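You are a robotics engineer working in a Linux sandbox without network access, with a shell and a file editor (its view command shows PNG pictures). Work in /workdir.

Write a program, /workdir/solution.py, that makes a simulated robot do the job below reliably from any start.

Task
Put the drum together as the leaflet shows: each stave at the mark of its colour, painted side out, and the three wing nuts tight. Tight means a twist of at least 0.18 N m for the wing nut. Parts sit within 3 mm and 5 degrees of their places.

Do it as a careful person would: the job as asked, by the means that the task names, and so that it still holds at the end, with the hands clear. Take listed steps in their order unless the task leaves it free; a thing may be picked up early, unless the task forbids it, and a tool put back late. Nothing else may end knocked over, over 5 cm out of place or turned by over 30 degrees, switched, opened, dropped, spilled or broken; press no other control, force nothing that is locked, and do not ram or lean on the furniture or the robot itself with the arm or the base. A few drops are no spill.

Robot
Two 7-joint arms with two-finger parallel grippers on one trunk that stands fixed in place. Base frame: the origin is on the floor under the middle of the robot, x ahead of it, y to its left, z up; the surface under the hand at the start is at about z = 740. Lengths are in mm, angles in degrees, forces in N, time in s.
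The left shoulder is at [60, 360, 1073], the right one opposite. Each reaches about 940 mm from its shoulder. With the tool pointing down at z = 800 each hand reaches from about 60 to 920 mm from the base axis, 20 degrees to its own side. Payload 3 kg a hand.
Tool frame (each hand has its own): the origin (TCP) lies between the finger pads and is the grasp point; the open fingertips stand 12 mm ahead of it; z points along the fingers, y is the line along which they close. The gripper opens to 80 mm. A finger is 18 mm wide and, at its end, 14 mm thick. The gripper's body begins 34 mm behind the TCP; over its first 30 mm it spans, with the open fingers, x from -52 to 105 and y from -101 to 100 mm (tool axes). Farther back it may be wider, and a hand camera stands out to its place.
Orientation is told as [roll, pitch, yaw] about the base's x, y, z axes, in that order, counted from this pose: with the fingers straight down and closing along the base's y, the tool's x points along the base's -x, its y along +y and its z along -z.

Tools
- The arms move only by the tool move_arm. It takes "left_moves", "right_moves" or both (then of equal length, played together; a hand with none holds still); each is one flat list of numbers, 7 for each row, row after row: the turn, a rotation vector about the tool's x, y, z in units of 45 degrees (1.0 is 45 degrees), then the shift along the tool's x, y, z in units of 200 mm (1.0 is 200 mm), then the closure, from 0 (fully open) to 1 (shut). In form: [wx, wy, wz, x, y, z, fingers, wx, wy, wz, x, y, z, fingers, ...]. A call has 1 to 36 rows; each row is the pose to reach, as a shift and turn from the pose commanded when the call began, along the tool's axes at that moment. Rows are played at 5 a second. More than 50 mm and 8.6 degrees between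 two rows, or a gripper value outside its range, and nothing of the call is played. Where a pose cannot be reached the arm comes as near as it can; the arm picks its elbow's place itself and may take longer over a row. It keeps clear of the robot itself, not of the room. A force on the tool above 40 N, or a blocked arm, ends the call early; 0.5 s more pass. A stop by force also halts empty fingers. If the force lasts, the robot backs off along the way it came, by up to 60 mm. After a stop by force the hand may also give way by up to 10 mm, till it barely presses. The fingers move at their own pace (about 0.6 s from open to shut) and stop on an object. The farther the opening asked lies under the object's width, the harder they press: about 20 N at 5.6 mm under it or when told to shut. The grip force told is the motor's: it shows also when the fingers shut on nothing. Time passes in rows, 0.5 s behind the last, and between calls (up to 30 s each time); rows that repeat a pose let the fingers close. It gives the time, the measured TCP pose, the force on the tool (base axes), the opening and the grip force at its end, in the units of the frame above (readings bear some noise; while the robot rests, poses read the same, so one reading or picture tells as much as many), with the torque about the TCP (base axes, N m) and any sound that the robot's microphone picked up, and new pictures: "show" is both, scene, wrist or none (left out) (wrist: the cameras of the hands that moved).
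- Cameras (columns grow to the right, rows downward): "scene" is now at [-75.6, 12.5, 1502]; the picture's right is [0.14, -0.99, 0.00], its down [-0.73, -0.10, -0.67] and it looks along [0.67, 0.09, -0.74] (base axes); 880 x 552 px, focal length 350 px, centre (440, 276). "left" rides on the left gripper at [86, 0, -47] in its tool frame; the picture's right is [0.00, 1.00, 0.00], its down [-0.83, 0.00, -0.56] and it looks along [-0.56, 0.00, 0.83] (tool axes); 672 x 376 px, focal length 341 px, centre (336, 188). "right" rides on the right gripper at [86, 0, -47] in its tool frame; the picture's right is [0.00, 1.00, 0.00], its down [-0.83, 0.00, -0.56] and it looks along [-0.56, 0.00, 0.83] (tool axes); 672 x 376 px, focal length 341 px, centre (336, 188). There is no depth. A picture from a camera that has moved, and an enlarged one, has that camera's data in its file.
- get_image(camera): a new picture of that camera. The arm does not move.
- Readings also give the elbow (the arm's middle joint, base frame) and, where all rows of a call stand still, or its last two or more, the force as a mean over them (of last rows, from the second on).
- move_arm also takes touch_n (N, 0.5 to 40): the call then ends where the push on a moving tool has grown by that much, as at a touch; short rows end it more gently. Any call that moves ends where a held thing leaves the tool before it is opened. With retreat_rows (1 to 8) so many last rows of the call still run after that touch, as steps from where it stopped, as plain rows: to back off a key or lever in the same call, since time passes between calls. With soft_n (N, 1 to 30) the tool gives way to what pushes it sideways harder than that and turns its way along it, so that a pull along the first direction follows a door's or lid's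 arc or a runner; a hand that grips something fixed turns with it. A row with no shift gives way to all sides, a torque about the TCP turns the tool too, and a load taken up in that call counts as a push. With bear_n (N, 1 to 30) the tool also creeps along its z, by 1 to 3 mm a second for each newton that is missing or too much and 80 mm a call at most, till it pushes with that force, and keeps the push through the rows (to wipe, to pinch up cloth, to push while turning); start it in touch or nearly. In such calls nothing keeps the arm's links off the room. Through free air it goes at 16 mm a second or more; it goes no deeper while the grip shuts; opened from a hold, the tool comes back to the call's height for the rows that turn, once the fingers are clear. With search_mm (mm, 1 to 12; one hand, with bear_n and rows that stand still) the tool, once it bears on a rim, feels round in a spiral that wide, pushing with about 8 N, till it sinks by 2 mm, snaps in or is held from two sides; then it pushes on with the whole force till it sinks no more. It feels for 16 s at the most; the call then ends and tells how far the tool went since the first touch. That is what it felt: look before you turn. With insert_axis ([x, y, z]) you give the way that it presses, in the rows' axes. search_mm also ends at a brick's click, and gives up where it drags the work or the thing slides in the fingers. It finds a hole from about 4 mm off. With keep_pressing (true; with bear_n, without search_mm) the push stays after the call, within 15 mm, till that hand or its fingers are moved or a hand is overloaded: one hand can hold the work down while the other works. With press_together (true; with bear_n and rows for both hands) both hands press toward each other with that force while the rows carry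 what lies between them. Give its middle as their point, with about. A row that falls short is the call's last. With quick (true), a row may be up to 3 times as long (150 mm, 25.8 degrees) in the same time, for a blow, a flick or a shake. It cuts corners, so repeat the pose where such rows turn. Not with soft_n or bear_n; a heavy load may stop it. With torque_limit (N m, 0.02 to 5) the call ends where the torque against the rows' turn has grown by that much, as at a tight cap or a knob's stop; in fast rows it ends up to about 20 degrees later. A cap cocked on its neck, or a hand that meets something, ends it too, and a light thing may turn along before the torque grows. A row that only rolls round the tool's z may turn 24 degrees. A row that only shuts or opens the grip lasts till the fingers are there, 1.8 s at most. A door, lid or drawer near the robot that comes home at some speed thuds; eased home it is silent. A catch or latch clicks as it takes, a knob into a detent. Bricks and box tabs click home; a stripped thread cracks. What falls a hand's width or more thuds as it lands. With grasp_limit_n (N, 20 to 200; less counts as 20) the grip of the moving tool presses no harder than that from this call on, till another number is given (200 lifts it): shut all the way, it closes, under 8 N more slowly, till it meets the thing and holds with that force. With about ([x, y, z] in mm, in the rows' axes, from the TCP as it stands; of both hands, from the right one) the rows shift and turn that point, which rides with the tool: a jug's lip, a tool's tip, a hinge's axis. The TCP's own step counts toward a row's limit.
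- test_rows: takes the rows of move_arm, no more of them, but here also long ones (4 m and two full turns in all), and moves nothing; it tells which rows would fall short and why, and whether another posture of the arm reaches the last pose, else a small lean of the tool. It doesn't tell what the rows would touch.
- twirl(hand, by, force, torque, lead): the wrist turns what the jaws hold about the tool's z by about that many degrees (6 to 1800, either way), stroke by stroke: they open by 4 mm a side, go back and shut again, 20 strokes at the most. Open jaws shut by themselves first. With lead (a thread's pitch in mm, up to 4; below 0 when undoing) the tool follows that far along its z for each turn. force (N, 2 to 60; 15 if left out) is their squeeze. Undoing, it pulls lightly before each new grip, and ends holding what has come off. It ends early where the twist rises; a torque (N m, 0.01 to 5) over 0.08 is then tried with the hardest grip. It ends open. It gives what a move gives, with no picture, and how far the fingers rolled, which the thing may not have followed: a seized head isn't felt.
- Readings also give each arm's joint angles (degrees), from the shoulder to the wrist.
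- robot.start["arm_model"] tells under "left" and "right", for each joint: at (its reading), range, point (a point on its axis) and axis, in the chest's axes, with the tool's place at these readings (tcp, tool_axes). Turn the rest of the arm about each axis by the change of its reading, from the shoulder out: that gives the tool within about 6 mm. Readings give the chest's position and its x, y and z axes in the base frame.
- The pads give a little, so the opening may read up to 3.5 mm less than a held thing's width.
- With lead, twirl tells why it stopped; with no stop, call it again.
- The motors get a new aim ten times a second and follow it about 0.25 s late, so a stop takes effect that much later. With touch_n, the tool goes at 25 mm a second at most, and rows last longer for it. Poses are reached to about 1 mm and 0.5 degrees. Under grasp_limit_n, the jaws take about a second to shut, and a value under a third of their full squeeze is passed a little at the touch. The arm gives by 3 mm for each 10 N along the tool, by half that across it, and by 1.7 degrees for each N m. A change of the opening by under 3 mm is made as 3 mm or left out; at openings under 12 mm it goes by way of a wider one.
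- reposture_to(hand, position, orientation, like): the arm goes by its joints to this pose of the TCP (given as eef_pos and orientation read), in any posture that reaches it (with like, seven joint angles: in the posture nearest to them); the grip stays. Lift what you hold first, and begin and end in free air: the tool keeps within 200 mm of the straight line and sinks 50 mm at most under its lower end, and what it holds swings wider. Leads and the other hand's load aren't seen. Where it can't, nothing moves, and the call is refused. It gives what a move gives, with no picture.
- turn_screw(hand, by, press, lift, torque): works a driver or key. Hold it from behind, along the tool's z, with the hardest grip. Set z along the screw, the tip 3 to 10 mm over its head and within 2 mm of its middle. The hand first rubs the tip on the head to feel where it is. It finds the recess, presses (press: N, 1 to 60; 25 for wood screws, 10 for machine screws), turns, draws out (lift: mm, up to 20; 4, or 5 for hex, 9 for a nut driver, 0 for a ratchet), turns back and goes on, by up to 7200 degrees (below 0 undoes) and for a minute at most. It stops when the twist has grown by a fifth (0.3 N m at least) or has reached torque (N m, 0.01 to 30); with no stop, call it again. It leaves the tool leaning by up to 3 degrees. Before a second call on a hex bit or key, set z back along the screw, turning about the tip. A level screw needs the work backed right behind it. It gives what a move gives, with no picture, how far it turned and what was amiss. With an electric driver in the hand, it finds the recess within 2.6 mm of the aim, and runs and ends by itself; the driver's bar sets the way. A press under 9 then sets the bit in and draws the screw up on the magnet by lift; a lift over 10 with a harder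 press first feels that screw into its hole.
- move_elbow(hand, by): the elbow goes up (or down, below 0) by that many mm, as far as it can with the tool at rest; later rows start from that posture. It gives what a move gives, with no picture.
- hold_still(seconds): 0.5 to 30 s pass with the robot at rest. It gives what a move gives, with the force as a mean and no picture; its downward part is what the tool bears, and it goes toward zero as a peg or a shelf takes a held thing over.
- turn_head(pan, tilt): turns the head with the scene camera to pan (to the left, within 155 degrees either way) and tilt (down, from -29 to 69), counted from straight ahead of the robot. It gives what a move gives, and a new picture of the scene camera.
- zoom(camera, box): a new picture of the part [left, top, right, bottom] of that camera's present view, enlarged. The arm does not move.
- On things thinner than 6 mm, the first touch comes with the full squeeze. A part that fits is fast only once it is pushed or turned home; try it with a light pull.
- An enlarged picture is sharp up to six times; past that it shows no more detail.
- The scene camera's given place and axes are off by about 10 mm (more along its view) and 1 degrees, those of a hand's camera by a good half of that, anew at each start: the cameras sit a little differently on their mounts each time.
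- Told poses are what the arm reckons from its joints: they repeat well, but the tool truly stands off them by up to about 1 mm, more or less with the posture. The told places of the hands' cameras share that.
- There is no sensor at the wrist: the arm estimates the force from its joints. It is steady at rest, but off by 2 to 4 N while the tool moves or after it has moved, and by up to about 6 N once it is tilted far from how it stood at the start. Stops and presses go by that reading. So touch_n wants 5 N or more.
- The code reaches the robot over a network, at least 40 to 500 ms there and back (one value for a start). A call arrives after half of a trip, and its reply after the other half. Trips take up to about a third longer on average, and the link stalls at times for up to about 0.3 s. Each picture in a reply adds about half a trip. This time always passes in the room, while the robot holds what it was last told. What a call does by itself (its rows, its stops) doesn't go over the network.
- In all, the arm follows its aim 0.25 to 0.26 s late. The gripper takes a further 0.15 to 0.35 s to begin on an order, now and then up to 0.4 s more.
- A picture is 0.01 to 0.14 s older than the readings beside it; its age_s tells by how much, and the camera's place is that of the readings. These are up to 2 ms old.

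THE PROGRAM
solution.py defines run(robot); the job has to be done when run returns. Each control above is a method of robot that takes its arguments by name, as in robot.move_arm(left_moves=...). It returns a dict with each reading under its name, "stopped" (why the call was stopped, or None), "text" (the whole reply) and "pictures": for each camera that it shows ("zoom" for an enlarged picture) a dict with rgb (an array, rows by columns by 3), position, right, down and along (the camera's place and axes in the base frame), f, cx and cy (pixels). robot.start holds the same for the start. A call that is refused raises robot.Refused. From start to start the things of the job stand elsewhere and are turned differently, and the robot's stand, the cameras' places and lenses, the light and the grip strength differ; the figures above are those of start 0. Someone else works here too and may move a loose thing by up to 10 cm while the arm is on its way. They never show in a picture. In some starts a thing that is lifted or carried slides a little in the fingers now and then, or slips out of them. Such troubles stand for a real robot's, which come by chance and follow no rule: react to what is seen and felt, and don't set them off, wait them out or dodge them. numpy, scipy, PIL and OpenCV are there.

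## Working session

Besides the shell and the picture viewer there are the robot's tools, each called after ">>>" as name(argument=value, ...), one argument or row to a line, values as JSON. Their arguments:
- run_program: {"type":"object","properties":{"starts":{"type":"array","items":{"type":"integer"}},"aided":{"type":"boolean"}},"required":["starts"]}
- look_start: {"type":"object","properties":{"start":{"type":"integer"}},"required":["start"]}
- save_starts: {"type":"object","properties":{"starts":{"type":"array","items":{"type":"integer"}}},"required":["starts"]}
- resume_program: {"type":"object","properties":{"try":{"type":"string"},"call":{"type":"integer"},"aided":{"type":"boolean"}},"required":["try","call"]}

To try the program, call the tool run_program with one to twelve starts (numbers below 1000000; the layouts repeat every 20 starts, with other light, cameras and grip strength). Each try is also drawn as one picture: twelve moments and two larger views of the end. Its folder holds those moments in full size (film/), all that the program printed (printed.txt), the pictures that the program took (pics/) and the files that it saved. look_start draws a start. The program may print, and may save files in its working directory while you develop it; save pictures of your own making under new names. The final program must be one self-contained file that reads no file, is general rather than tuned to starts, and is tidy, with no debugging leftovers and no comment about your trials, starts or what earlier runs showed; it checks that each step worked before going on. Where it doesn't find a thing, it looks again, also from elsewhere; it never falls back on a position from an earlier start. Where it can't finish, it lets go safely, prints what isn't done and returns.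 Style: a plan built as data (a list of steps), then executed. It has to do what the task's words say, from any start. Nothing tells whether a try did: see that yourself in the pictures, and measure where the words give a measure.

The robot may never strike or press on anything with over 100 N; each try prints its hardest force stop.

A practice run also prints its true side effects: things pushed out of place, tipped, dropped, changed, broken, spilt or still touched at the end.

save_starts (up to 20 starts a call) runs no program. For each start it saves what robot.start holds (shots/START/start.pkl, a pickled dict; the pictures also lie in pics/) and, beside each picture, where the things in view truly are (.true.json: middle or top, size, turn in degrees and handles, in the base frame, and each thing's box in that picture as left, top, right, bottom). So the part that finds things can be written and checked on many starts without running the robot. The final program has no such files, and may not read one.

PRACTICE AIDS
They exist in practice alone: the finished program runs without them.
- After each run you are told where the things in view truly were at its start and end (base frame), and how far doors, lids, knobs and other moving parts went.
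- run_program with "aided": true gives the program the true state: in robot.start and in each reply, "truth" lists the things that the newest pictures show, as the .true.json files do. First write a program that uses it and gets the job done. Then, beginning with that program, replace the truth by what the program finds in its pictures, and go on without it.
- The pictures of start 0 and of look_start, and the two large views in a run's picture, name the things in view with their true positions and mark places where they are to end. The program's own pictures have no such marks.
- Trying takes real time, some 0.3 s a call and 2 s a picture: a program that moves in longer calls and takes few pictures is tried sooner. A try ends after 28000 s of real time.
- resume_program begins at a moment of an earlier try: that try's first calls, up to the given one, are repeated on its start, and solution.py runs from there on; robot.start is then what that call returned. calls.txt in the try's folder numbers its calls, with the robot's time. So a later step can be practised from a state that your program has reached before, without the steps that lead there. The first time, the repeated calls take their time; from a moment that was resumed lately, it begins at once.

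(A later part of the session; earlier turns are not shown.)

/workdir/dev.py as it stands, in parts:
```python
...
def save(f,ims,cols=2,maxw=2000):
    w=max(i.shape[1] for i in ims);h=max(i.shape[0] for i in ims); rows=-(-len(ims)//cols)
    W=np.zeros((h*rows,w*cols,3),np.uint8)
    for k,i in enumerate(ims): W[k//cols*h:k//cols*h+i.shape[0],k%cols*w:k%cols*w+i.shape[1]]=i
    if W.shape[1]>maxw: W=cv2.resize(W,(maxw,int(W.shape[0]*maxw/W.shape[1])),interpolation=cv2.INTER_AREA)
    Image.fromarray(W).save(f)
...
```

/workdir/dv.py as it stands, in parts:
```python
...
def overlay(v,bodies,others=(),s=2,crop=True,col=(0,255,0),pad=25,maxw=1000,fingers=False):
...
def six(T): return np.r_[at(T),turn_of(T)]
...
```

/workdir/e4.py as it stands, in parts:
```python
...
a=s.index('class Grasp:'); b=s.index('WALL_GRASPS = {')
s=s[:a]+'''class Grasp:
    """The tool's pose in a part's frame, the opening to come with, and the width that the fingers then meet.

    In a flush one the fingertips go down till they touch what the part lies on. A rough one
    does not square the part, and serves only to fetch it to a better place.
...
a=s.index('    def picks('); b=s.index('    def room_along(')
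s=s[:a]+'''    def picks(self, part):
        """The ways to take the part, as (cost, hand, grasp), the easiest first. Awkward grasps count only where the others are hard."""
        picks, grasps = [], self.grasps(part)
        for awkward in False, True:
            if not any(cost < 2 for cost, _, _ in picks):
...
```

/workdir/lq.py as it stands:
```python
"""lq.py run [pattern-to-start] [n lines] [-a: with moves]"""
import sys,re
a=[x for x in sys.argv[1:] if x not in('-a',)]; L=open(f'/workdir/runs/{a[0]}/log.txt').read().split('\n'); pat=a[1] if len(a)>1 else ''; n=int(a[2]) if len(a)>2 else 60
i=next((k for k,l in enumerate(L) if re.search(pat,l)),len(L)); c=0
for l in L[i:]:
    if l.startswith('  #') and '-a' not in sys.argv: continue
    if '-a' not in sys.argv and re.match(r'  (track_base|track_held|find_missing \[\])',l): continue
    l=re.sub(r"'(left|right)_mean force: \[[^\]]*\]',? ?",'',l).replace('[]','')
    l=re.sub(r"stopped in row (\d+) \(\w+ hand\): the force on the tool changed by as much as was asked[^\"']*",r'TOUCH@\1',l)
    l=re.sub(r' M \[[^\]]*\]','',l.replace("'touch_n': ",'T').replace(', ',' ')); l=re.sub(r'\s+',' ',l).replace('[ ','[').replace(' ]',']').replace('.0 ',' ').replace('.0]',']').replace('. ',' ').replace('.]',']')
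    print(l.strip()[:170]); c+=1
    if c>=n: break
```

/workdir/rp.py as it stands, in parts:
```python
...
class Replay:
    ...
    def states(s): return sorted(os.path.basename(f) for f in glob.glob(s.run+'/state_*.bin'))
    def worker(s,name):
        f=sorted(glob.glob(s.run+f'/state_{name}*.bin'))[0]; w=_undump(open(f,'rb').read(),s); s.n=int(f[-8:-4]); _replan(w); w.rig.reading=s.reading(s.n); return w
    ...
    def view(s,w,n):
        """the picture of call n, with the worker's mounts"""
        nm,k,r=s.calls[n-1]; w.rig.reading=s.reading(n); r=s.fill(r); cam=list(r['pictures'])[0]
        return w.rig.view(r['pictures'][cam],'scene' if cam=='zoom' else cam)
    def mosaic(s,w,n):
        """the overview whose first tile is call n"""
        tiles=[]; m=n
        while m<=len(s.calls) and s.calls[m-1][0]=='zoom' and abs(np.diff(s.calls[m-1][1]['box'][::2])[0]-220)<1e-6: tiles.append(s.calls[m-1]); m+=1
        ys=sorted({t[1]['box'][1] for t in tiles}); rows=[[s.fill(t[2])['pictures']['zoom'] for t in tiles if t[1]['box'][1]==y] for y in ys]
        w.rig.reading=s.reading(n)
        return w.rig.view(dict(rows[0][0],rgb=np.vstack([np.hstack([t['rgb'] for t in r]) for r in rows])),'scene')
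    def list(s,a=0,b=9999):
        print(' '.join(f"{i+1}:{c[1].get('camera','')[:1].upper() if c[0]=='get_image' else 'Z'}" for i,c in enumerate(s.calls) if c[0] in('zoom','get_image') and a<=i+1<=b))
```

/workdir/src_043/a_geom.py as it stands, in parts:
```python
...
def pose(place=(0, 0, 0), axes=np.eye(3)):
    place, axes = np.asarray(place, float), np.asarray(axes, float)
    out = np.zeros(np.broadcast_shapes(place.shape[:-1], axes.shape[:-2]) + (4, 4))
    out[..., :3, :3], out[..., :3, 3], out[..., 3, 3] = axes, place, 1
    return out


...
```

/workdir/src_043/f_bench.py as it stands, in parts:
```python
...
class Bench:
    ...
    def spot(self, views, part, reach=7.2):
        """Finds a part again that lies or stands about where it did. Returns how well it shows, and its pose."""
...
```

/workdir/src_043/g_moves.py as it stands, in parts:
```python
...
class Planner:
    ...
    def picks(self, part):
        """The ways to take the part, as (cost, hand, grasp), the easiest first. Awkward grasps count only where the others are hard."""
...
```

>>> run_program(
  starts=[125,131,135,136,121,126],
)

```text
start 125: the program ran to its end; ended at 1870 s after 708 calls; force stops 0; side effects: none; picture: runs/043_start125/film.png
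truly, at the start (base frame, mm): drum base middle [644.0, 5.0, 840.0], turned -90.0 degrees; red stave middle [714.0, 356.0, 814.0], turned -87.0 degrees; white stave middle [764.0, 281.0, 814.0], turned -87.0 degrees; blue stave middle [815.0, 205.0, 814.0], turned -87.0 degrees; red stave middle [769.0, 203.0, 814.0], turned -87.0 degrees; white stave middle [806.0, 361.0, 814.0], turned -87.0 degrees; blue stave middle [718.0, 278.0, 814.0], turned -87.0 degrees; red stave middle [810.0, 283.0, 814.0], turned -87.0 degrees; white stave middle [723.0, 200.0, 814.0], turned -87.0 degrees; blue stave middle [760.0, 359.0, 814.0], turned -87.0 degrees; bearing ring middle [525.0, -210.0, 750.0], turned -90.0 degrees; drum head middle [712.0, -200.0, 751.0], turned 1.0 degrees; tension hoop middle [544.0, 267.0, 748.0], turned -60.0 degrees; buffer middle [506.0, -331.0, 746.0], turned 77.0 degrees; buffer middle [583.0, -321.0, 746.0], turned -165.0 degrees; buffer middle [571.0, -361.0, 746.0], turned -162.0 degrees
truly, at the end (base frame, mm): drum base middle [644.0, 5.0, 840.0], turned -90.0 degrees; white stave middle [581.0, -36.0, 820.0], turned -50.0 degrees; blue stave middle [619.0, -58.0, 820.0], turned -10.0 degrees; red stave middle [566.0, 5.0, 820.0], turned -90.0 degrees; blue stave middle [581.0, 47.0, 820.0], turned -130.0 degrees; white stave middle [619.0, 69.0, 820.0], turned -170.0 degrees; bearing ring middle [631.0, 5.0, 889.0], turned -134.0 degrees; drum head middle [632.0, 5.0, 905.0], turned 1.0 degrees; tension hoop middle [644.0, 5.0, 911.0], turned -90.0 degrees; buffer middle [729.0, 5.0, 925.0], turned 69.0 degrees; buffer middle [581.0, 91.0, 925.0], turned -51.0 degrees; buffer middle [581.0, -81.0, 925.0], turned -110.0 degrees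; wing nut middle [729.0, 5.0, 948.0], turned -115.0 degrees; wing nut middle [581.0, 91.0, 948.0], turned -115.0 degrees; wing nut middle [915.0, -271.0, 748.0], turned -162.0 degrees; red lunch pot middle [496.0, 620.0, 767.0], turned -90.0 degrees
the fingers missed the buffer
the fingers missed the nut
the nut is not to be found
the nut is not to be found
the nut is not to be found
the nut is not to be found
the nut is not to be found
not done: ['nut', 'running down of the nuts', 'tightening of the nuts']

start 131: the program ran to its end; ended at 1313 s after 583 calls; force stops 0; side effects: none; picture: runs/043_start131/film.png
truly, at the start (base frame, mm): drum base middle [694.0, 55.0, 840.0], turned -90.0 degrees; red stave middle [713.0, 392.0, 814.0], turned -97.0 degrees; white stave middle [750.0, 309.0, 814.0], turned -97.0 degrees; blue stave middle [786.0, 226.0, 814.0], turned -97.0 degrees; red stave middle [740.0, 232.0, 814.0], turned -97.0 degrees; white stave middle [805.0, 381.0, 814.0], turned -97.0 degrees; blue stave middle [704.0, 315.0, 814.0], turned -97.0 degrees; red stave middle [795.0, 304.0, 814.0], turned -97.0 degrees; white stave middle [695.0, 237.0, 814.0], turned -97.0 degrees; blue stave middle [759.0, 387.0, 814.0], turned -97.0 degrees; bearing ring middle [574.0, -151.0, 750.0], turned -84.0 degrees; drum head middle [770.0, -155.0, 751.0], turned -93.0 degrees; tension hoop middle [594.0, 317.0, 748.0], turned -60.0 degrees; buffer middle [495.0, -294.0, 746.0], turned 142.0 degrees; buffer middle [579.0, -275.0, 746.0], turned -141.0 degrees; buffer middle [622.0, -272.0, 746.0], turned -170.0 degrees
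truly, at the end (base frame, mm): drum base middle [694.0, 55.0, 840.0], turned -90.0 degrees; red stave middle [712.0, 111.0, 820.0], turned 150.0 degrees; white stave middle [631.0, 14.0, 820.0], turned -50.0 degrees; blue stave middle [631.0, 96.0, 820.0], turned -131.0 degrees; red stave middle [615.0, 55.0, 820.0], turned -91.0 degrees; white stave middle [741.0, 32.0, 820.0], turned 70.0 degrees; blue stave middle [740.0, 77.0, 820.0], turned 110.0 degrees; red stave middle [712.0, -1.0, 820.0], turned 30.0 degrees; white stave middle [669.0, 119.0, 820.0], turned -170.0 degrees; blue stave middle [846.0, 293.0, 745.0], turned -2.0 degrees; bearing ring middle [574.0, -151.0, 750.0], turned -84.0 degrees; drum head middle [770.0, -155.0, 751.0], turned -93.0 degrees; tension hoop middle [594.0, 317.0, 748.0], turned -60.0 degrees; buffer middle [495.0, -294.0, 746.0], turned 142.0 degrees; buffer middle [579.0, -275.0, 746.0], turned -141.0 degrees; buffer middle [622.0, -272.0, 746.0], turned -170.0 degrees
the blue stave does not go in
the blue stave slipped from the fingers
the blue stave is not where it was
the blue stave is not where it was
the blue stave cannot be taken where it is
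the blue stave is not where it was
the blue stave is not where it was
the blue stave is not where it was
the blue stave is not where it was
the blue stave is not where it was
not done: ['blue stave', 'ring', 'head', 'hoop', 'buffer', 'buffer', 'buffer', 'nut', 'nut', 'nut', 'running down of the nuts', 'tightening of the nuts']

start 135: the program ran to its end; ended at 1728 s after 768 calls; force stops 5, the hardest at 40 N; side effects: none; picture: runs/043_start135/film.png
truly, at the start (base frame, mm): drum base middle [644.0, 105.0, 840.0], turned -90.0 degrees; red stave middle [664.0, 448.0, 814.0], turned -84.0 degrees; white stave middle [718.0, 376.0, 814.0], turned -84.0 degrees; blue stave middle [773.0, 303.0, 814.0], turned -84.0 degrees; red stave middle [727.0, 298.0, 814.0], turned -84.0 degrees; white stave middle [755.0, 458.0, 814.0], turned -84.0 degrees; blue stave middle [672.0, 371.0, 814.0], turned -84.0 degrees; red stave middle [764.0, 381.0, 814.0], turned -84.0 degrees; white stave middle [681.0, 293.0, 814.0], turned -84.0 degrees; blue stave middle [710.0, 453.0, 814.0], turned -84.0 degrees; bearing ring middle [534.0, -104.0, 750.0], turned -89.0 degrees; drum head middle [722.0, -104.0, 751.0], turned -86.0 degrees; tension hoop middle [540.0, 362.0, 748.0], turned -59.0 degrees; buffer middle [532.0, -219.0, 746.0], turned 132.0 degrees; buffer middle [516.0, 65.0, 746.0], turned -76.0 degrees; buffer middle [422.0, -204.0, 746.0], turned 179.0 degrees
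truly, at the end (base frame, mm): drum base middle [644.0, 105.0, 840.0], turned -90.0 degrees; white stave middle [581.0, 64.0, 820.0], turned -50.0 degrees; blue stave middle [581.0, 147.0, 820.0], turned -129.0 degrees; blue stave middle [619.0, 41.0, 820.0], turned -10.0 degrees; red stave middle [566.0, 105.0, 820.0], turned -90.0 degrees; bearing ring middle [622.0, 105.0, 894.0], turned -44.0 degrees; drum head middle [639.0, 111.0, 917.0], turned -123.0 degrees; tension hoop middle [654.0, 112.0, 925.0], turned -82.0 degrees; buffer middle [700.0, 132.0, 922.0], turned -69.0 degrees; buffer middle [581.0, 19.0, 759.0], turned -28.0 degrees; buffer middle [729.0, 105.0, 934.0], turned -144.0 degrees; wing nut middle [610.0, -246.0, 748.0], turned 103.0 degrees; wing nut middle [697.0, -241.0, 752.0], turned -77.0 degrees; wing nut middle [885.0, -177.0, 748.0], turned -113.0 degrees; red lunch pot middle [496.0, 720.0, 767.0], turned -90.0 degrees; carrier lid middle [570.0, 568.0, 754.0], turned -90.0 degrees
the right arm fell short: stopped in row 10 (right hand): the force on the tool passed its limit at 40 N (the readings are from after the stop); the commanded pose is now the measured one
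the right arm fell short: stopped in row 26 (right hand): the force on the tool passed its limit at 40 N (the readings are from after the stop); the commanded pose is now the measured one
the right arm fell short: stopped in row 26 (right hand): the force on the tool passed its limit at 40 N (the readings are from after the stop); the commanded pose is now the measured one
the right arm fell short: stopped in row 26 (right hand): the force on the tool passed its limit at 40 N (the readings are from after the stop); the commanded pose is now the measured one
the right arm fell short: stopped in row 26 (right hand): the force on the tool passed its limit at 40 N (the readings are from after the stop); the commanded pose is now the measured one
the buffer does not sit right
something is in the way of the fingers at the buffer
the buffer does not sit right
something is in the way of the fingers at the buffer
the buffer is not where it was
the buffer is not to be found
not done: ['buffer', 'buffer', 'buffer', 'nut', 'nut', 'nut', 'running down of the nuts', 'tightening of the nuts']

start 136: the program ran to its end; ended at 1618 s after 1003 calls; force stops 0; side effects: none; picture: runs/043_start136/film.png
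truly, at the start (base frame, mm): drum base middle [594.0, 55.0, 840.0], turned -90.0 degrees; red stave middle [619.0, 374.0, 814.0], turned -73.0 degrees; white stave middle [686.0, 314.0, 814.0], turned -73.0 degrees; blue stave middle [754.0, 253.0, 814.0], turned -73.0 degrees; red stave middle [710.0, 239.0, 814.0], turned -73.0 degrees; white stave middle [707.0, 402.0, 814.0], turned -73.0 degrees; blue stave middle [643.0, 300.0, 814.0], turned -73.0 degrees; red stave middle [730.0, 328.0, 814.0], turned -73.0 degrees; white stave middle [666.0, 226.0, 814.0], turned -73.0 degrees; blue stave middle [663.0, 388.0, 814.0], turned -73.0 degrees; bearing ring middle [418.0, -203.0, 750.0], turned 8.0 degrees; drum head middle [675.0, -150.0, 751.0], turned -90.0 degrees; tension hoop middle [494.0, 317.0, 748.0], turned -60.0 degrees; buffer middle [454.0, 52.0, 746.0], turned 152.0 degrees; buffer middle [559.0, -214.0, 746.0], turned -7.0 degrees; buffer middle [758.0, -14.0, 746.0], turned 81.0 degrees
truly, at the end (base frame, mm): drum base middle [586.0, 62.0, 840.0], turned -115.0 degrees; white stave middle [512.0, 51.0, 820.0], turned -74.0 degrees; blue stave middle [546.0, 126.0, 820.0], turned -154.0 degrees; red stave middle [515.0, 95.0, 820.0], turned -114.0 degrees; blue stave middle [537.0, 15.0, 820.0], turned -34.0 degrees; red stave middle [580.0, 4.0, 820.0], turned 6.0 degrees; white stave middle [590.0, 130.0, 820.0], turned 165.0 degrees; bearing ring middle [573.0, 69.0, 889.0], turned 74.0 degrees; drum head middle [574.0, 68.0, 905.0], turned -99.0 degrees; tension hoop middle [585.0, 63.0, 911.0], turned -115.0 degrees; buffer middle [565.0, 167.0, 925.0], turned -120.0 degrees; buffer middle [664.0, 27.0, 925.0], turned -29.0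 degrees; buffer middle [493.0, 10.0, 925.0], turned -92.0 degrees; wing nut middle [664.0, 26.0, 943.0], turned -49.0 degrees; wing nut middle [565.0, 166.0, 943.0], turned 95.0 degrees; wing nut middle [493.0, 10.0, 943.0], turned 79.0 degrees
the fingers missed a nut's barrel
not done: []

start 121: the program ran to its end; ended at 1961 s after 1129 calls; force stops 1, the hardest at 40 N; side effects: none; picture: runs/043_start121/film.png
truly, at the start (base frame, mm): drum base middle [598.0, 55.0, 840.0], turned -90.0 degrees; red stave middle [635.0, 384.0, 814.0], turned -92.0 degrees; white stave middle [678.0, 304.0, 814.0], turned -92.0 degrees; blue stave middle [721.0, 225.0, 814.0], turned -92.0 degrees; red stave middle [676.0, 226.0, 814.0], turned -92.0 degrees; white stave middle [727.0, 381.0, 814.0], turned -92.0 degrees; blue stave middle [632.0, 306.0, 814.0], turned -92.0 degrees; red stave middle [724.0, 303.0, 814.0], turned -92.0 degrees; white stave middle [630.0, 228.0, 814.0], turned -92.0 degrees; blue stave middle [681.0, 382.0, 814.0], turned -92.0 degrees; bearing ring middle [477.0, -169.0, 750.0], turned 93.0 degrees; drum head middle [675.0, -150.0, 751.0], turned -90.0 degrees; tension hoop middle [483.0, 323.0, 748.0], turned -90.0 degrees; buffer middle [482.0, -291.0, 746.0], turned -161.0 degrees; buffer middle [401.0, -306.0, 746.0], turned -173.0 degrees; buffer middle [523.0, -333.0, 746.0], turned 19.0 degrees
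truly, at the end (base frame, mm): drum base middle [608.0, 55.0, 840.0], turned -106.0 degrees; white stave middle [536.0, 33.0, 820.0], turned -67.0 degrees; blue stave middle [559.0, 113.0, 820.0], turned -146.0 degrees; blue stave middle [567.0, 1.0, 820.0], turned -26.0 degrees; red stave middle [533.0, 77.0, 820.0], turned -107.0 degrees; bearing ring middle [596.0, 58.0, 889.0], turned 31.0 degrees; drum head middle [597.0, 59.0, 905.0], turned -91.0 degrees; tension hoop middle [608.0, 56.0, 911.0], turned -106.0 degrees; buffer middle [523.0, -9.0, 925.0], turned -143.0 degrees; buffer middle [690.0, 32.0, 925.0], turned -140.0 degrees; buffer middle [572.0, 156.0, 925.0], turned 26.0 degrees; wing nut middle [571.0, 155.0, 943.0], turned 119.0 degrees; wing nut middle [690.0, 32.0, 943.0], turned -76.0 degrees; wing nut middle [524.0, -9.0, 943.0], turned -91.0 degrees; red lunch pot middle [446.0, 670.0, 767.0], turned -90.0 degrees; carrier lid middle [520.0, 518.0, 754.0], turned -90.0 degrees
the nut does not get to its place
the nut does not get to its place
not done: []

start 126: the program ran to its end; ended at 1787 s after 1024 calls; force stops 0; side effects: none; picture: runs/043_start126/film.png
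truly, at the start (base frame, mm): drum base middle [594.0, 155.0, 840.0], turned -90.0 degrees; red stave middle [630.0, 485.0, 814.0], turned -99.0 degrees; white stave middle [662.0, 400.0, 814.0], turned -99.0 degrees; blue stave middle [695.0, 316.0, 814.0], turned -99.0 degrees; red stave middle [650.0, 323.0, 814.0], turned -99.0 degrees; white stave middle [720.0, 470.0, 814.0], turned -99.0 degrees; blue stave middle [617.0, 408.0, 814.0], turned -99.0 degrees; red stave middle [708.0, 393.0, 814.0], turned -99.0 degrees; white stave middle [604.0, 331.0, 814.0], turned -99.0 degrees; blue stave middle [675.0, 477.0, 814.0], turned -99.0 degrees; bearing ring middle [481.0, -42.0, 750.0], turned -90.0 degrees; drum head middle [675.0, -50.0, 751.0], turned -90.0 degrees; tension hoop middle [494.0, 417.0, 748.0], turned -60.0 degrees; buffer middle [368.0, -99.0, 746.0], turned -19.0 degrees; buffer middle [529.0, -174.0, 746.0], turned -11.0 degrees; buffer middle [485.0, -177.0, 746.0], turned 71.0 degrees
truly, at the end (base frame, mm): drum base middle [601.0, 175.0, 840.0], turned -117.0 degrees; white stave middle [526.0, 167.0, 820.0], turned -76.0 degrees; blue stave middle [563.0, 241.0, 820.0], turned -157.0 degrees; red stave middle [592.0, 117.0, 820.0], turned 4.0 degrees; blue stave middle [550.0, 130.0, 820.0], turned -37.0 degrees; red stave middle [531.0, 211.0, 820.0], turned -117.0 degrees; bearing ring middle [589.0, 181.0, 889.0], turned -149.0 degrees; drum head middle [590.0, 181.0, 905.0], turned -161.0 degrees; tension hoop middle [601.0, 176.0, 911.0], turned -117.0 degrees; buffer middle [677.0, 137.0, 925.0], turned 11.0 degrees; buffer middle [506.0, 128.0, 925.0], turned -16.0 degrees; buffer middle [584.0, 281.0, 925.0], turned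 136.0 degrees; wing nut middle [677.0, 137.0, 943.0], turned 1.0 degrees; wing nut middle [583.0, 280.0, 943.0], turned 125.0 degrees; wing nut middle [506.0, 127.0, 943.0], turned -102.0 degrees; carrier lid middle [520.0, 618.0, 754.0], turned -90.0 degrees
not done: []
```

```bash
cd /workdir && python lq.py 043_start125 "step 12" 70; echo; python lq.py 043_start131 "step 8" 60
```

```text
== step 12 buffer call 298 t 622.6
first_move buffer [509 -332 739 0 -1 -172] 0.89 right grasp [-1 -0 16 -17 -4 -157] seat (10.7s)
spot buffer 0.84 at [508.12 -329.77 738.83] moved [-1.1 1.98 -0.35] [0.36 -0.05 0] (0.1s)
spot buffer 0.7 at [729.97 5.6 917.77] moved [0.09 0.13 -0.59] [-0.03 0.08 0] (0.1s)
== step 13 buffer call 322 t 682.1
first_move buffer [586 -322 739 -0 0 136] 0.72 right grasp [-0 0 14 0 -0 -46] seat (6.2s)
spot buffer 0.83 at [583.22 -320.37 738.7] moved [-2.75 1.71 -0.48] [0.19 0.07 -0] (0.1s)
!! TROUBLE the fingers missed the buffer
== survey call 329 t 702.9
track_rack [763.2 280.89 738.83 -0.35 -0.16 93.3] [764.29 281.04 738.86 0.09 0.07 93.42] (0.5s)
spot buffer 0.07 at [592.35 -323.35 738.73] moved [9.13 -2.98 0.04] [-0.01 0 0] (0.1s)
spot buffer 0.07 at [592.35 -323.35 738.73] moved [9.13 -2.98 0.04] [-0.01 0 0] (0.1s)
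spot buffer 0.82 at [573.96 -361.22 739.16] moved [0.13 -0.04 -0.03] [-0.06 -0.11 0] (0.0s)
spot buffer 0.63 at [729.45 5.07 918.29] moved [-0.67 -0.36 -0.05] [0.05 0.03 0] (0.1s)
spot buffer 0.63 at [729.45 5.07 918.29] moved [-0.67 -0.36 -0.05] [0.05 0.03 0] (0.2s)
spot nut 0.52 at [638.68 -385.01 747.96] moved [0.03 0.07 -0.05] [0.32 0.09 0.3] (0.1s)
spot nut 0.54 at [676.79 -310.94 747.6] moved [0.07 -0.03 -0.08] [-0.22 -0.05 -0.2] (0.1s)
spot nut 0.52 at [918.84 -285.59 747.88] moved [-0.14 0.03 -0.12] [0.49 0.05 -0.25] (0.1s)
review ['buffer'] (0.8s)
find_missing [('buffer' None)] (4.2s)
identify buffer [537.13 -342.23 739.15 -0.35 0.22 50.61] z [0 0.01 1] y [-0.77 0.63 -0] (0.0s)
find_missing [('buffer' [537 -342 739 -0 0 51])] (2.0s)
survey +++++++++++++------- (8.1s)
== step 13 buffer call 340 t 724.5
first_move buffer [537 -342 739 -0 0 51] 0.71 right grasp [-0 -0 14 0 -0 -51] seat (6.2s)
spot buffer 0.88 at [536.01 -341.38 738.89] moved [-1.12 0.86 -0.26] [0.16 -0.29 0] (0.1s)
spot buffer 0.66 at [580.06 90.58 918.04] moved [-0.38 -0.05 -0.41] [0 -0.04 0] (0.1s)
== step 14 buffer call 361 t 781.7
first_move buffer [574 -361 739 0 1 7] 0.66 right grasp [-0 0 14 -0 -1 -7] seat (5.3s)
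spot buffer 0.82 at [572.63 -360.45 738.96] moved [-1.19 0.72 -0.23] [-0.03 -0.54 0] (0.1s)
spot buffer 0.63 at [581.62 -80.41 918.15] moved [0.79 -0.14 -0.34] [0.03 0.13 0] (0.1s)
== step 15 nut call 383 t 829.1
first_move nut [677 -311 748 59 74 -60] 2.31 right grasp [-7 -0 17 97 0 -151] ('stage' [462 -133 743 7 25 -32]) (8.7s)
spot nut 0.62 at [673.65 -309.7 748.02] moved [-3.06 1.22 0.33] [0.9 0.43 0.48] (0.1s)
first_move nut [465 -135 739 -0 0 -32] 1.11 left grasp [0 -0 19 0 -0 0] seat (1.0s)
spot nut 0.73 at [461.04 -132.21 739.21] moved [-3.96 2.79 -0.14] [-0.34 -0.39 -0.4] (0.1s)
spot nut 0.74 at [728.29 5.37 934.87] moved [-1.24 0.52 0.37] [0.1 -0.7 -0.52] (0.1s)
== step 16 nut call 422 t 926.4
first_move nut [639 -385 748 -113 26 112] 2.26 right grasp [-7 -0 17 99 0 -150] ('stage' [456 132 743 6 26 -26]) (6.7s)
spot nut 0.66 at [637.42 -385.11 748.34] moved [-1.24 -0.03 0.34] [0.49 -0.24 0.54] (0.1s)
first_move nut [460 130 739 -0 0 -26] 0.63 left grasp [0 0 19 0 -0 -0] seat (0.6s)
spot nut 0.8 at [455.68 131.75 739.08] moved [-4.32 1.75 -0.26] [0.19 -0.5 0.76] (0.1s)
spot nut 0.76 at [579.97 91.16 934.7] moved [-1.74 0.23 0.04] [0.23 -0.64 -0.36] (0.1s)
== step 17 nut call 464 t 1032.4
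first_move nut [919 -286 748 -82 61 81] 4.49 right grasp [-7 1 10 -83 -43 42] ('stage' [461 -138 748 -48 81 48]) (6.7s)
spot nut 0.73 at [917.37 -287.3 748.26] moved [-1.6 -1.68 0.25] [-0.75 0.17 0.19] (0.1s)
!! TROUBLE the fingers missed the nut
== survey call 476 t 1077.6
track_rack [763.2 280.89 738.83 -0.35 -0.16 93.3] [763.2 280.89 738.83 -0.35 -0.16 93.3] (0.6s)
spot nut 0.63 at [582.85 90.87 934.61] moved [1.22 0.06 -0.04] [-0.48 -0.01 0.64] (0.1s)
spot nut 0.52 at [731.65 5.61 934.64] moved [1.17 -0.06 -0.01] [-0.67 0.04 -0.15] (0.1s)
spot nut 0.22 at [911.3 -282.49 748.15] moved [-6.07 4.81 -0.11] [0.71 -0.01 -50.93] (0.1s)
spot nut 0.13 at [919.25 -280.64 748.56] moved [1.88 6.66 0.31] [-3.43 -0.88 8.89] (0.3s)
review ['nut'] (0.6s)
find_missing [('nut' None)] (2.1s)
find_missing [('nut' None)] (3.8s)
spot nut 0.63 at [582.79 90.85 934.63] moved [1.16 0.04 -0.02] [-0.53 0.08 -0.22] (0.4s)
spot nut 0.52 at [731.65 5.61 934.64] moved [1.18 -0.06 -0.01] [-0.66 0.05 -0.01] (0.1s)
spot nut 0.22 at [912.19 -282.4 748.05] moved [-5.18 4.9 -0.21] [1.44 -0.9 -48.91] (0.1s)
spot nut 0.17 at [918.74 -280.26 748.49] moved [1.37 7.04 0.23] [-0.53 0.21 10.62] (0.2s)
review ['nut'] (0.8s)
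find_missing [('nut' None)] (4.1s)
spot nut 0.63 at [582.84 90.84 934.61] moved [1.21 0.03 -0.04] [-0.47 0.21 0.51] (0.4s)
spot nut 0.52 at [731.65 5.61 934.64] moved [1.18 -0.06 -0.01] [-0.66 0.05 0] (0.1s)
spot nut 0.22 at [912.19 -282.4 748.05] moved [-5.18 4.9 -0.21] [1.44 -0.9 -48.91] (0.1s)
spot nut 0.22 at [915.35 -292.04 747.8] moved [-2.02 -4.74 -0.46] [2.63 1.94 43.91] (0.3s)
review ['nut'] (0.9s)
find_missing [('nut' None)] (3.7s)
spot nut 0.63 at [582.8 90.85 934.63] moved [1.17 0.04 -0.02] [-0.53 0.07 -0.5] (0.4s)
spot nut 0.52 at [731.65 5.61 934.64] moved [1.18 -0.06 -0.01] [-0.66 0.06 -0] (0.1s)

== step 8 blue stave call 474 t 954.7
!! TROUBLE the blue stave cannot be taken where it is
== survey call 474 t 954.7
track_rack [748.01 309.2 739.76 0.27 0.37 83.58] [748.01 309.2 739.76 0.27 0.37 83.58] (0.6s)
spot ring 0.69 at [574.73 -150.81 739.3] moved [0.03 0.04 -0.03] [-0.1 0.17 -0] (0.2s)
spot hoop 0.78 at [583.21 309.73 740.05] moved [-0.12 -0.03 0.06] [-0.05 0.07 0] (0.1s)
spot head 0.6 at [769.87 -155.26 739.55] moved [-0.18 0.13 0.11] [-0.01 0.05 0] (0.1s)
spot buffer 0.87 at [496.61 -294.37 739.15] moved [0.03 0.03 -0.02] [-0 0.01 0] (0.0s)
spot buffer 0.84 at [579.99 -275.08 739.21] moved [0.02 0.03 -0.02] [0.04 0.01 -0] (0.1s)
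spot buffer 0.82 at [623.39 -272.03 739.18] moved [0.05 0.02 -0.02] [-0.07 -0.07 0] (0.1s)
spot nut 0.62 at [700.67 -306.37 747.81] moved [0.08 0.04 0.06] [0.19 -0.39 0.1] (0.1s)
spot nut 0.61 at [748.85 -288.82 747.67] moved [-0.05 0.13 0] [-0.02 0.07 0.2] (0.1s)
spot nut 0.52 at [881.42 -300.31 747.9] moved [-0.26 0.1 -0.07] [0.69 -0.24 -0.41] (0.1s)
spot blue stave 0.79 at [632.16 96.42 885.74] moved [-0.29 0.8 0.07] [0.08 0.13 1.07] (0.1s)
spot red stave 0.64 at [615.95 53.98 885.83] moved [-1.6 -0.84 0.16] [0.07 -0.02 0.43] (0.1s)
spot white stave 0.8 at [669.87 118.56 885.47] moved [-0.23 1.26 -0.2] [0.25 -1.01 0.24] (0.1s)
spot red stave 0.73 at [713.12 -1.51 885.65] moved [0.38 -1.23 -0.01] [-0.1 -0.89 0.25] (0.1s)
spot white stave 0.86 at [632.4 13.4 885.64] moved [0.03 -0.59 -0.02] [-0.06 -1.11 -0.64] (0.1s)
spot blue stave 0.74 at [741.06 76.89 885.65] moved [0.32 0.49 -0.01] [0.08 0.33 1.06] (0.1s)
spot white stave 0.71 at [741.32 32.39 885.66] moved [0.62 -0.58 -0] [0.46 -0.16 0.77] (0.1s)
spot blue stave 0 at [847.04 -64.55 801.24] moved [0 0 0] [0 -0 -0] (0.1s)
spot blue stave 0 at [847.04 -64.55 801.24] moved [0 0 0] [0 -0 -0] (0.3s)
spot red stave 0.85 at [712.7 111.34 885.71] moved [-0.16 1.63 0.04] [-0.09 -0.88 -0.42] (0.1s)
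review ['blue stave'] (2.0s)
identify stave [835.41 -116.39 808.62 4.38 -70.53 -93.53] z [-0.58 0.67 0.47] y [0.68 0.07 0.73] (0.0s)
find_missing [('blue stave' [835 -116 809 4 -71 -94])] (6.9s)
survey ++++++++------------ (10.3s)
== step 8 blue stave call 488 t 978.5
first_move blue stave [835 -116 809 4 -71 -94] 3.2 right grasp [0 0 -4 62 -0 169] ('stage' [455 101 763 -31 -86 -31]) (7.8s)
spot blue stave 0 at [835.41 -116.39 808.62] moved [0 0 0] [0 0 0] (0.1s)
!! TROUBLE the blue stave is not where it was
== survey call 491 t 1007.7
track_rack [748.01 309.2 739.76 0.27 0.37 83.58] [748.01 309.2 739.76 0.27 0.37 83.58] (0.7s)
spot ring 0.69 at [574.6 -150.74 739.35] moved [-0.1 0.11 0.01] [0.16 0.08 -0] (0.2s)
spot hoop 0.78 at [583.22 309.7 740.08] moved [-0.11 -0.06 0.09] [-0.03 0.04 -0] (0.1s)
spot head 0.59 at [769.87 -155.34 739.54] moved [-0.18 0.05 0.1] [-0.01 0.05 0] (0.1s)
spot buffer 0.87 at [496.59 -294.41 739.15] moved [0.02 -0.01 -0.02] [0.02 0.01 0] (0.1s)
spot buffer 0.85 at [579.97 -275.11 739.21] moved [0.01 -0 -0.02] [0.04 0.01 -0] (0.1s)
spot buffer 0.82 at [623.36 -272.08 739.18] moved [0.02 -0.03 -0.02] [-0.07 -0.08 0] (0.1s)
spot nut 0.62 at [700.63 -306.44 747.81] moved [0.04 -0.03 0.06] [0.06 -0.39 -0.02] (0.1s)
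spot nut 0.6 at [748.74 -288.86 747.66] moved [-0.17 0.08 -0.01] [-0.19 0.1 0.32] (0.1s)
spot nut 0.5 at [881.66 -300.38 747.84] moved [-0.02 0.03 -0.13] [0.75 -0.3 0.2] (0.1s)
spot blue stave 0.79 at [632.18 96.38 885.77] moved [-0.25 0.78 0.1] [0.08 0.16 1.07] (0.1s)
spot red stave 0.64 at [615.97 53.9 885.81] moved [-1.55 -0.9 0.15] [0.11 -0.02 0.61] (0.1s)
spot white stave 0.79 at [669.9 118.52 885.47] moved [-0.17 1.25 -0.2] [0.26 -1.02 0.23] (0.1s)
spot red stave 0.74 at [713.1 -1.53 885.65] moved [0.39 -1.22 -0.01] [-0.12 -0.91 0.23] (0.1s)
spot white stave 0.86 at [632.46 13.36 885.6] moved [0.13 -0.6 -0.07] [-0.07 -1.11 -0.65] (0.1s)
spot blue stave 0.73 at [741.03 76.85 885.66] moved [0.31 0.48 -0.01] [0.07 0.19 0.9] (0.1s)
spot white stave 0.69 at [741.32 32.27 885.65] moved [0.65 -0.67 -0.01] [0.82 -0.43 1.56] (0.1s)
spot blue stave 0 at [835.41 -116.39 808.62] moved [0 0 0] [0 0 0] (0.1s)
spot blue stave 0 at [835.41 -116.39 808.62] moved [0 0 0] [0 0 0] (0.3s)
spot red stave 0.84 at [712.7 111.3 885.71] moved [-0.14 1.62 0.04] [-0.08 -0.86 -0.42] (0.1s)
review ['blue stave'] (2.2s)
find_missing [('blue stave' None)] (6.0s)
spot ring 0.69 at [574.6 -150.74 739.35] moved [-0.1 0.11 0.01] [0.16 0.08 -0] (0.6s)
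spot hoop 0.78 at [583.22 309.7 740.08] moved [-0.11 -0.06 0.09] [-0.03 0.04 -0] (0.1s)
spot head 0.59 at [769.87 -155.34 739.54] moved [-0.18 0.05 0.1] [-0.01 0.05 0] (0.1s)
spot buffer 0.87 at [496.59 -294.41 739.15] moved [0.02 -0.01 -0.02] [0.02 0.01 0] (0.0s)
spot buffer 0.85 at [579.97 -275.11 739.21] moved [0.01 -0 -0.02] [0.04 0.01 -0] (0.0s)
spot buffer 0.82 at [623.36 -272.08 739.18] moved [0.02 -0.03 -0.02] [-0.07 -0.08 0] (0.1s)
```

View /workdir/runs/043_start125/film.png

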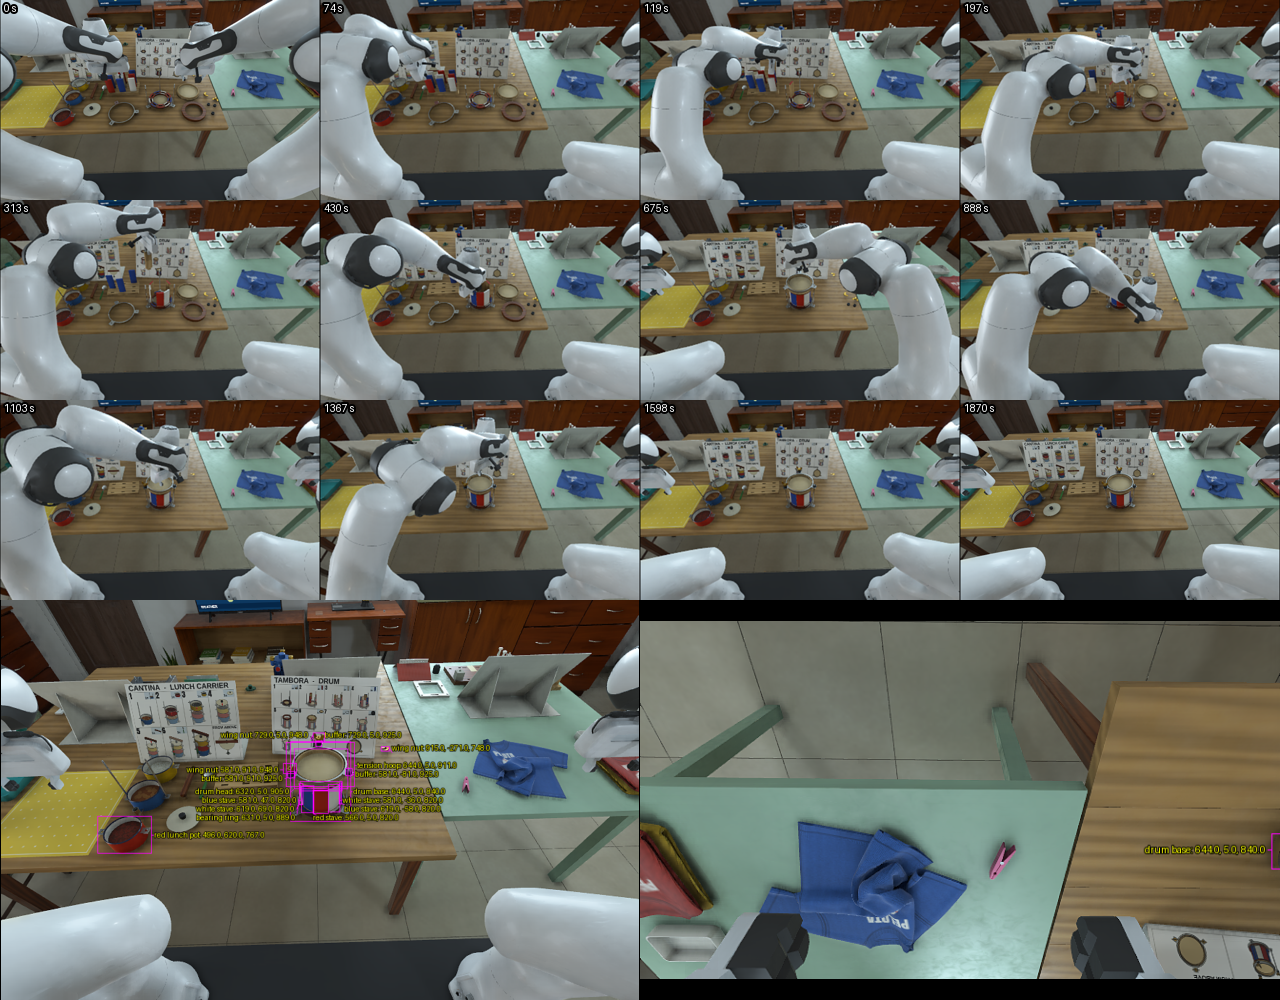

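```bash
cd /workdir && python lq.py 043_start125 "step 17" 18 -a; cat dv.py; cat > t40.py <<'E'
from rp import *
R=Replay('043_start125'); print(R.states()); R.list(460,500)
E
python t40.py
```

```text
== step 17 nut call 464 t 1032.4
first_move nut [919 -286 748 -82 61 81] 4.49 right grasp [-7 1 10 -83 -43 42] ('stage' [461 -138 748 -48 81 48]) (6.7s)
# 465 l 23 t 1047.1 [429 481.9 1102] [0 0.4 -47.2] F [-0.4 0.9 -0.2] w 54.2 0
# 466 l 8 t 1050.3 [382.4 601 1102.8] [0 0.1 -0.3] F [-1.8 0.2 2.2] w 54.2 0.2
# 468 r 22 t 1061.7 [794.7 -343.1 1101.1] [-18.4 22 155.5] F [0.2 -0.5 -0.7] w 42 0
# 469 r 14 t 1065.5 [893.2 -282.8 785.5] [0.1 35.1 -163] F [2.1 0.6 -0.3] w 42 0.1
spot nut 0.73 at [917.37 -287.3 748.26] moved [-1.6 -1.68 0.25] [-0.75 0.17 0.19] (0.1s)
# 471 r 2 t 1067.5 [899.1 -282.6 776.9] [-0.1 34.7 -163.2] F [-0.5 1.9 1.7] w 42 0.2
# 472 r 7 {T7.0} t 1069.9 [914.3 -277.2 756.2] [0 35 -163] F [-2.2 -2.3 1.2] w 42 0
# 473 r 6 {T5} t 1071.9 [914 -277.7 755.7] [0.1 35 -163.1] F [1.6 -1.6 0.3] w 42 0.1 ["TOUCH@6's line as far along as the tool got"]
# 474 r 2 t 1073.8 [914.8 -278.1 759.3] [0.1 35.2 -163.1] F [-0.1 -1.4 3.5] w 10.8 29
# 475 r 2 t 1076 [914.7 -278.1 759.3] [0.1 35.2 -163.1] F [0.5 -0.2 -2.1] w 41.6 0
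# 476 r 3 t 1077.6 [891.6 -283.8 781.9] [0 34.9 -162.6] F [1.3 -0.7 -0.3] w 41.6 0
!! TROUBLE the fingers missed the nut
== survey call 476 t 1077.6
# 477 r 28 t 1084.2 [496.5 -526.3 1100.1] [-3.8 -7.5 45.3] F [1.3 2.5 -2.1] w 41.6 0.1
# 478 r 8 t 1086.7 [378.3 -597.7 1100.1] [0.1 -0.1 -0.4] F [0.7 -0.9 -2.5] w 41.6 0
track_base [631.47 5.27 739.35 -0 -0 0.23] sup [0.69] scene off [0 -0 0 0 -0 -0] (0.3s)
import json, glob, time, pickle, sys, os
from PIL import Image
for _f in sorted(glob.glob('/workdir/src/*.py')): exec(compile(open(_f).read(),_f,'exec'))
import dev
from dev import load, save, mosaic_of
np.set_printoptions(precision=2,suppress=True,linewidth=170)
def overlay(v,bodies,others=(),s=2,crop=True,col=(0,255,0),pad=25,maxw=1000,fingers=False):
    pts=[]
    for b in list(bodies)+(v.fingers if fingers else []):
        e=v.showing(b,list(others)+list(bodies)); pts.append(v.project(apply(v.carrier(b)@b.pose,e[:,0])))
    pts=np.concatenate(pts); lo=np.zeros(2,int); hi=v.size
    if crop and len(pts): lo=np.maximum(pts.min(0)-pad,0).astype(int); hi=np.minimum(pts.max(0)+pad,v.size).astype(int)
    s=maxw/max(hi[0]-lo[0],(hi[1]-lo[1])*1.2)
    im=cv2.resize(v.rgb[lo[1]:hi[1],lo[0]:hi[0]],None,fx=s,fy=s,interpolation=cv2.INTER_CUBIC)
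    im=(255*(im/255.)**.75).astype(np.uint8)
    for u in pts: cv2.circle(im,tuple(np.round(((u-lo)*s-.5)*16).astype(int).tolist()),18,col,-1,cv2.LINE_AA,4)
    return im
def mount(e):
    m=Mount(); m.pose=pose(e[:3],turn(e[3:6])); return m
def six(T): return np.r_[at(T),turn_of(T)]
NOM=pose([86,0,-47.2],np.column_stack([[0,1,0],[-.8274,0,-.5616],[-.5616,0,.8274]]))
def hview(f,m,w=None):
    c=load(f); v=View(c,m); h='left' if 'left' in f else 'right'
    return View(c,m,{h:v.told@inv(NOM)},{h:w} if w is not None else None)
def tune(make,P,data,refit=None,reaches=(2,1.5,1,.7,.7,.7)):
    """data: list of (view, body, others); make(**P)->shape"""
    keys=list(P)
    for reach in reaches:
        sh=make(**P)
        for v,b,o in data: b.shape=sh
        if refit: refit()
        D=[]
        for k in keys:
            s2=make(**{**P,k:P[k]+1e-4}); D.append((s2.edges[:,0]-sh.edges[:,0])/1e-4)
        D=np.stack(D,1); idx={tuple(e[:2].ravel().round(6)):i for i,e in enumerate(sh.edges)}
        A=[];B=[];W=[]
        for v,b,o in data:
            e=v.showing(b,o)
            if not len(e): continue
            ii=[idx[tuple(x[:2].ravel().round(6))] for x in e]
            px,ac,off,w,wd=edge_candidates(v,b,e,reach)
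            F=v.carrier(b)@b.pose
            J=np.stack([((v.project(apply(F,e[:,0]+1e-3*D[ii,k]))-px)*ac).sum(1)/1e-3 for k in range(len(keys))],1)
            sh_=w*np.exp(-.5*(off/(wd[:,None]*.45))**2); sh_/=sh_.sum(1,keepdims=True)+.15
            A.append(J); W.append(sh_.sum(1)); B.append((sh_*off).sum(1))
        A=np.concatenate(A);W=np.concatenate(W);B=np.concatenate(B)
        N=A.T@(A*W[:,None])+np.eye(len(keys))*.5
        d=np.linalg.solve(N,A.T@B)
        for k,x in zip(keys,d): P[k]+=x
    print({k:round(float(x),2) for k,x in P.items()}); print('last',d.round(2))
    return P
RUNS=sorted(glob.glob('/workdir/runs/015_start*')+glob.glob('/workdir/runs/016_start*'),key=lambda r:int(r.split('start')[1]))
def truths(s):
    T={}
    for f in glob.glob(f'/workdir/shots/{s%20}/pics/*.true.json'):
        for t in json.load(open(f))['things']: T[(t['name'],tuple(t['centre']))]=t
    return list(T.values())
['state_00_0026.bin', 'state_01_0048.bin', 'state_02_0070.bin', 'state_03_0092.bin', 'state_04_0114.bin', 'state_05_0135.bin', 'state_06_0157.bin', 'state_07_0180.bin', 'state_08_0202.bin', 'state_09_0233.bin', 'state_10_0253.bin', 'state_11_0275.bin', 'state_12_0298.bin', 'state_13_0322.bin', 'state_13_0340.bin', 'state_14_0361.bin', 'state_15_0383.bin', 'state_16_0422.bin', 'state_17_0464.bin', 'state_17_0518.bin', 'state_17_0565.bin', 'state_17_0612.bin', 'state_17_0659.bin', 'state_17_0706.bin', 'state_99_0329.bin', 'state_99_0476.bin', 'state_99_0518.bin', 'state_99_0565.bin', 'state_99_0612.bin', 'state_99_0659.bin']
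463:L 464:Z 470:R 479:Z 480:Z 481:Z 482:Z 483:Z 484:Z 486:L 488:L 492:R 494:R 497:L 499:L
```

```bash
cd /workdir && cat > t40.py <<'E'
from rp import *
R=Replay('043_start125'); w=R.worker('17_0464'); b=w.bench
nut=[p for p in b.parts if p.kind=='nut' and not p.placed][0]
v=R.view(w,470); q,f=b.spot([v],nut); nut.pose=f; print(q,f)
im1=overlay(v,[nut],b.bodies,pad=80,maxw=600)
ov=R.mosaic(w,479); 
im2=overlay(ov,[nut],b.bodies,pad=80,maxw=600)
print(w.planner.picks(nut)[:5])
for c,h,g in w.planner.picks(nut)[:8]: print(round(c,2),h,g.opening,g.width,g.rough,six(nut.pose@g.tool).round())
h=max(im1.shape[0],im2.shape[0]); pad=lambda i:np.pad(i,((0,h-i.shape[0]),(0,0),(0,0)))
Image.fromarray(np.hstack([pad(im1),pad(im2)])).save('v/a.png')
print([ (x.kind,six(x.pose).round()) for x in b.furniture])
E
python t40.py
```

```text
  spot nut 0.73 at [ 917.37 -287.3   748.26] moved [-1.6  -1.68  0.25] [-0.75  0.17  0.19] (0.2s)
0.7283936629058622 [[   0.     -0.96   -0.29  917.37]
 [  -0.03   -0.29    0.96 -287.3 ]
 [  -1.      0.01   -0.02  748.26]
 [   0.      0.      0.      1.  ]]
[(3.8866952094499294, 'right', <rp.Grasp object at 0x7fe76771a6d0>), (4.440217385336062, 'right', <rp.Grasp object at 0x7fe76771a7d0>)]
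3.89 right 42 20 True [ 913. -278.  755. -165.  -25.  -52.]
4.44 right 42 20 True [ 912. -278.  755. -159.  -24.  -66.]
[('rack', array([763., 281., 739.,  -0.,  -0.,  93.])), ('leaflet', array([890., 530., 740.,   1.,   0.,   2.])), ('leaflet', array([907.,  -5., 738.,   0.,   0.,  -7.]))]
```

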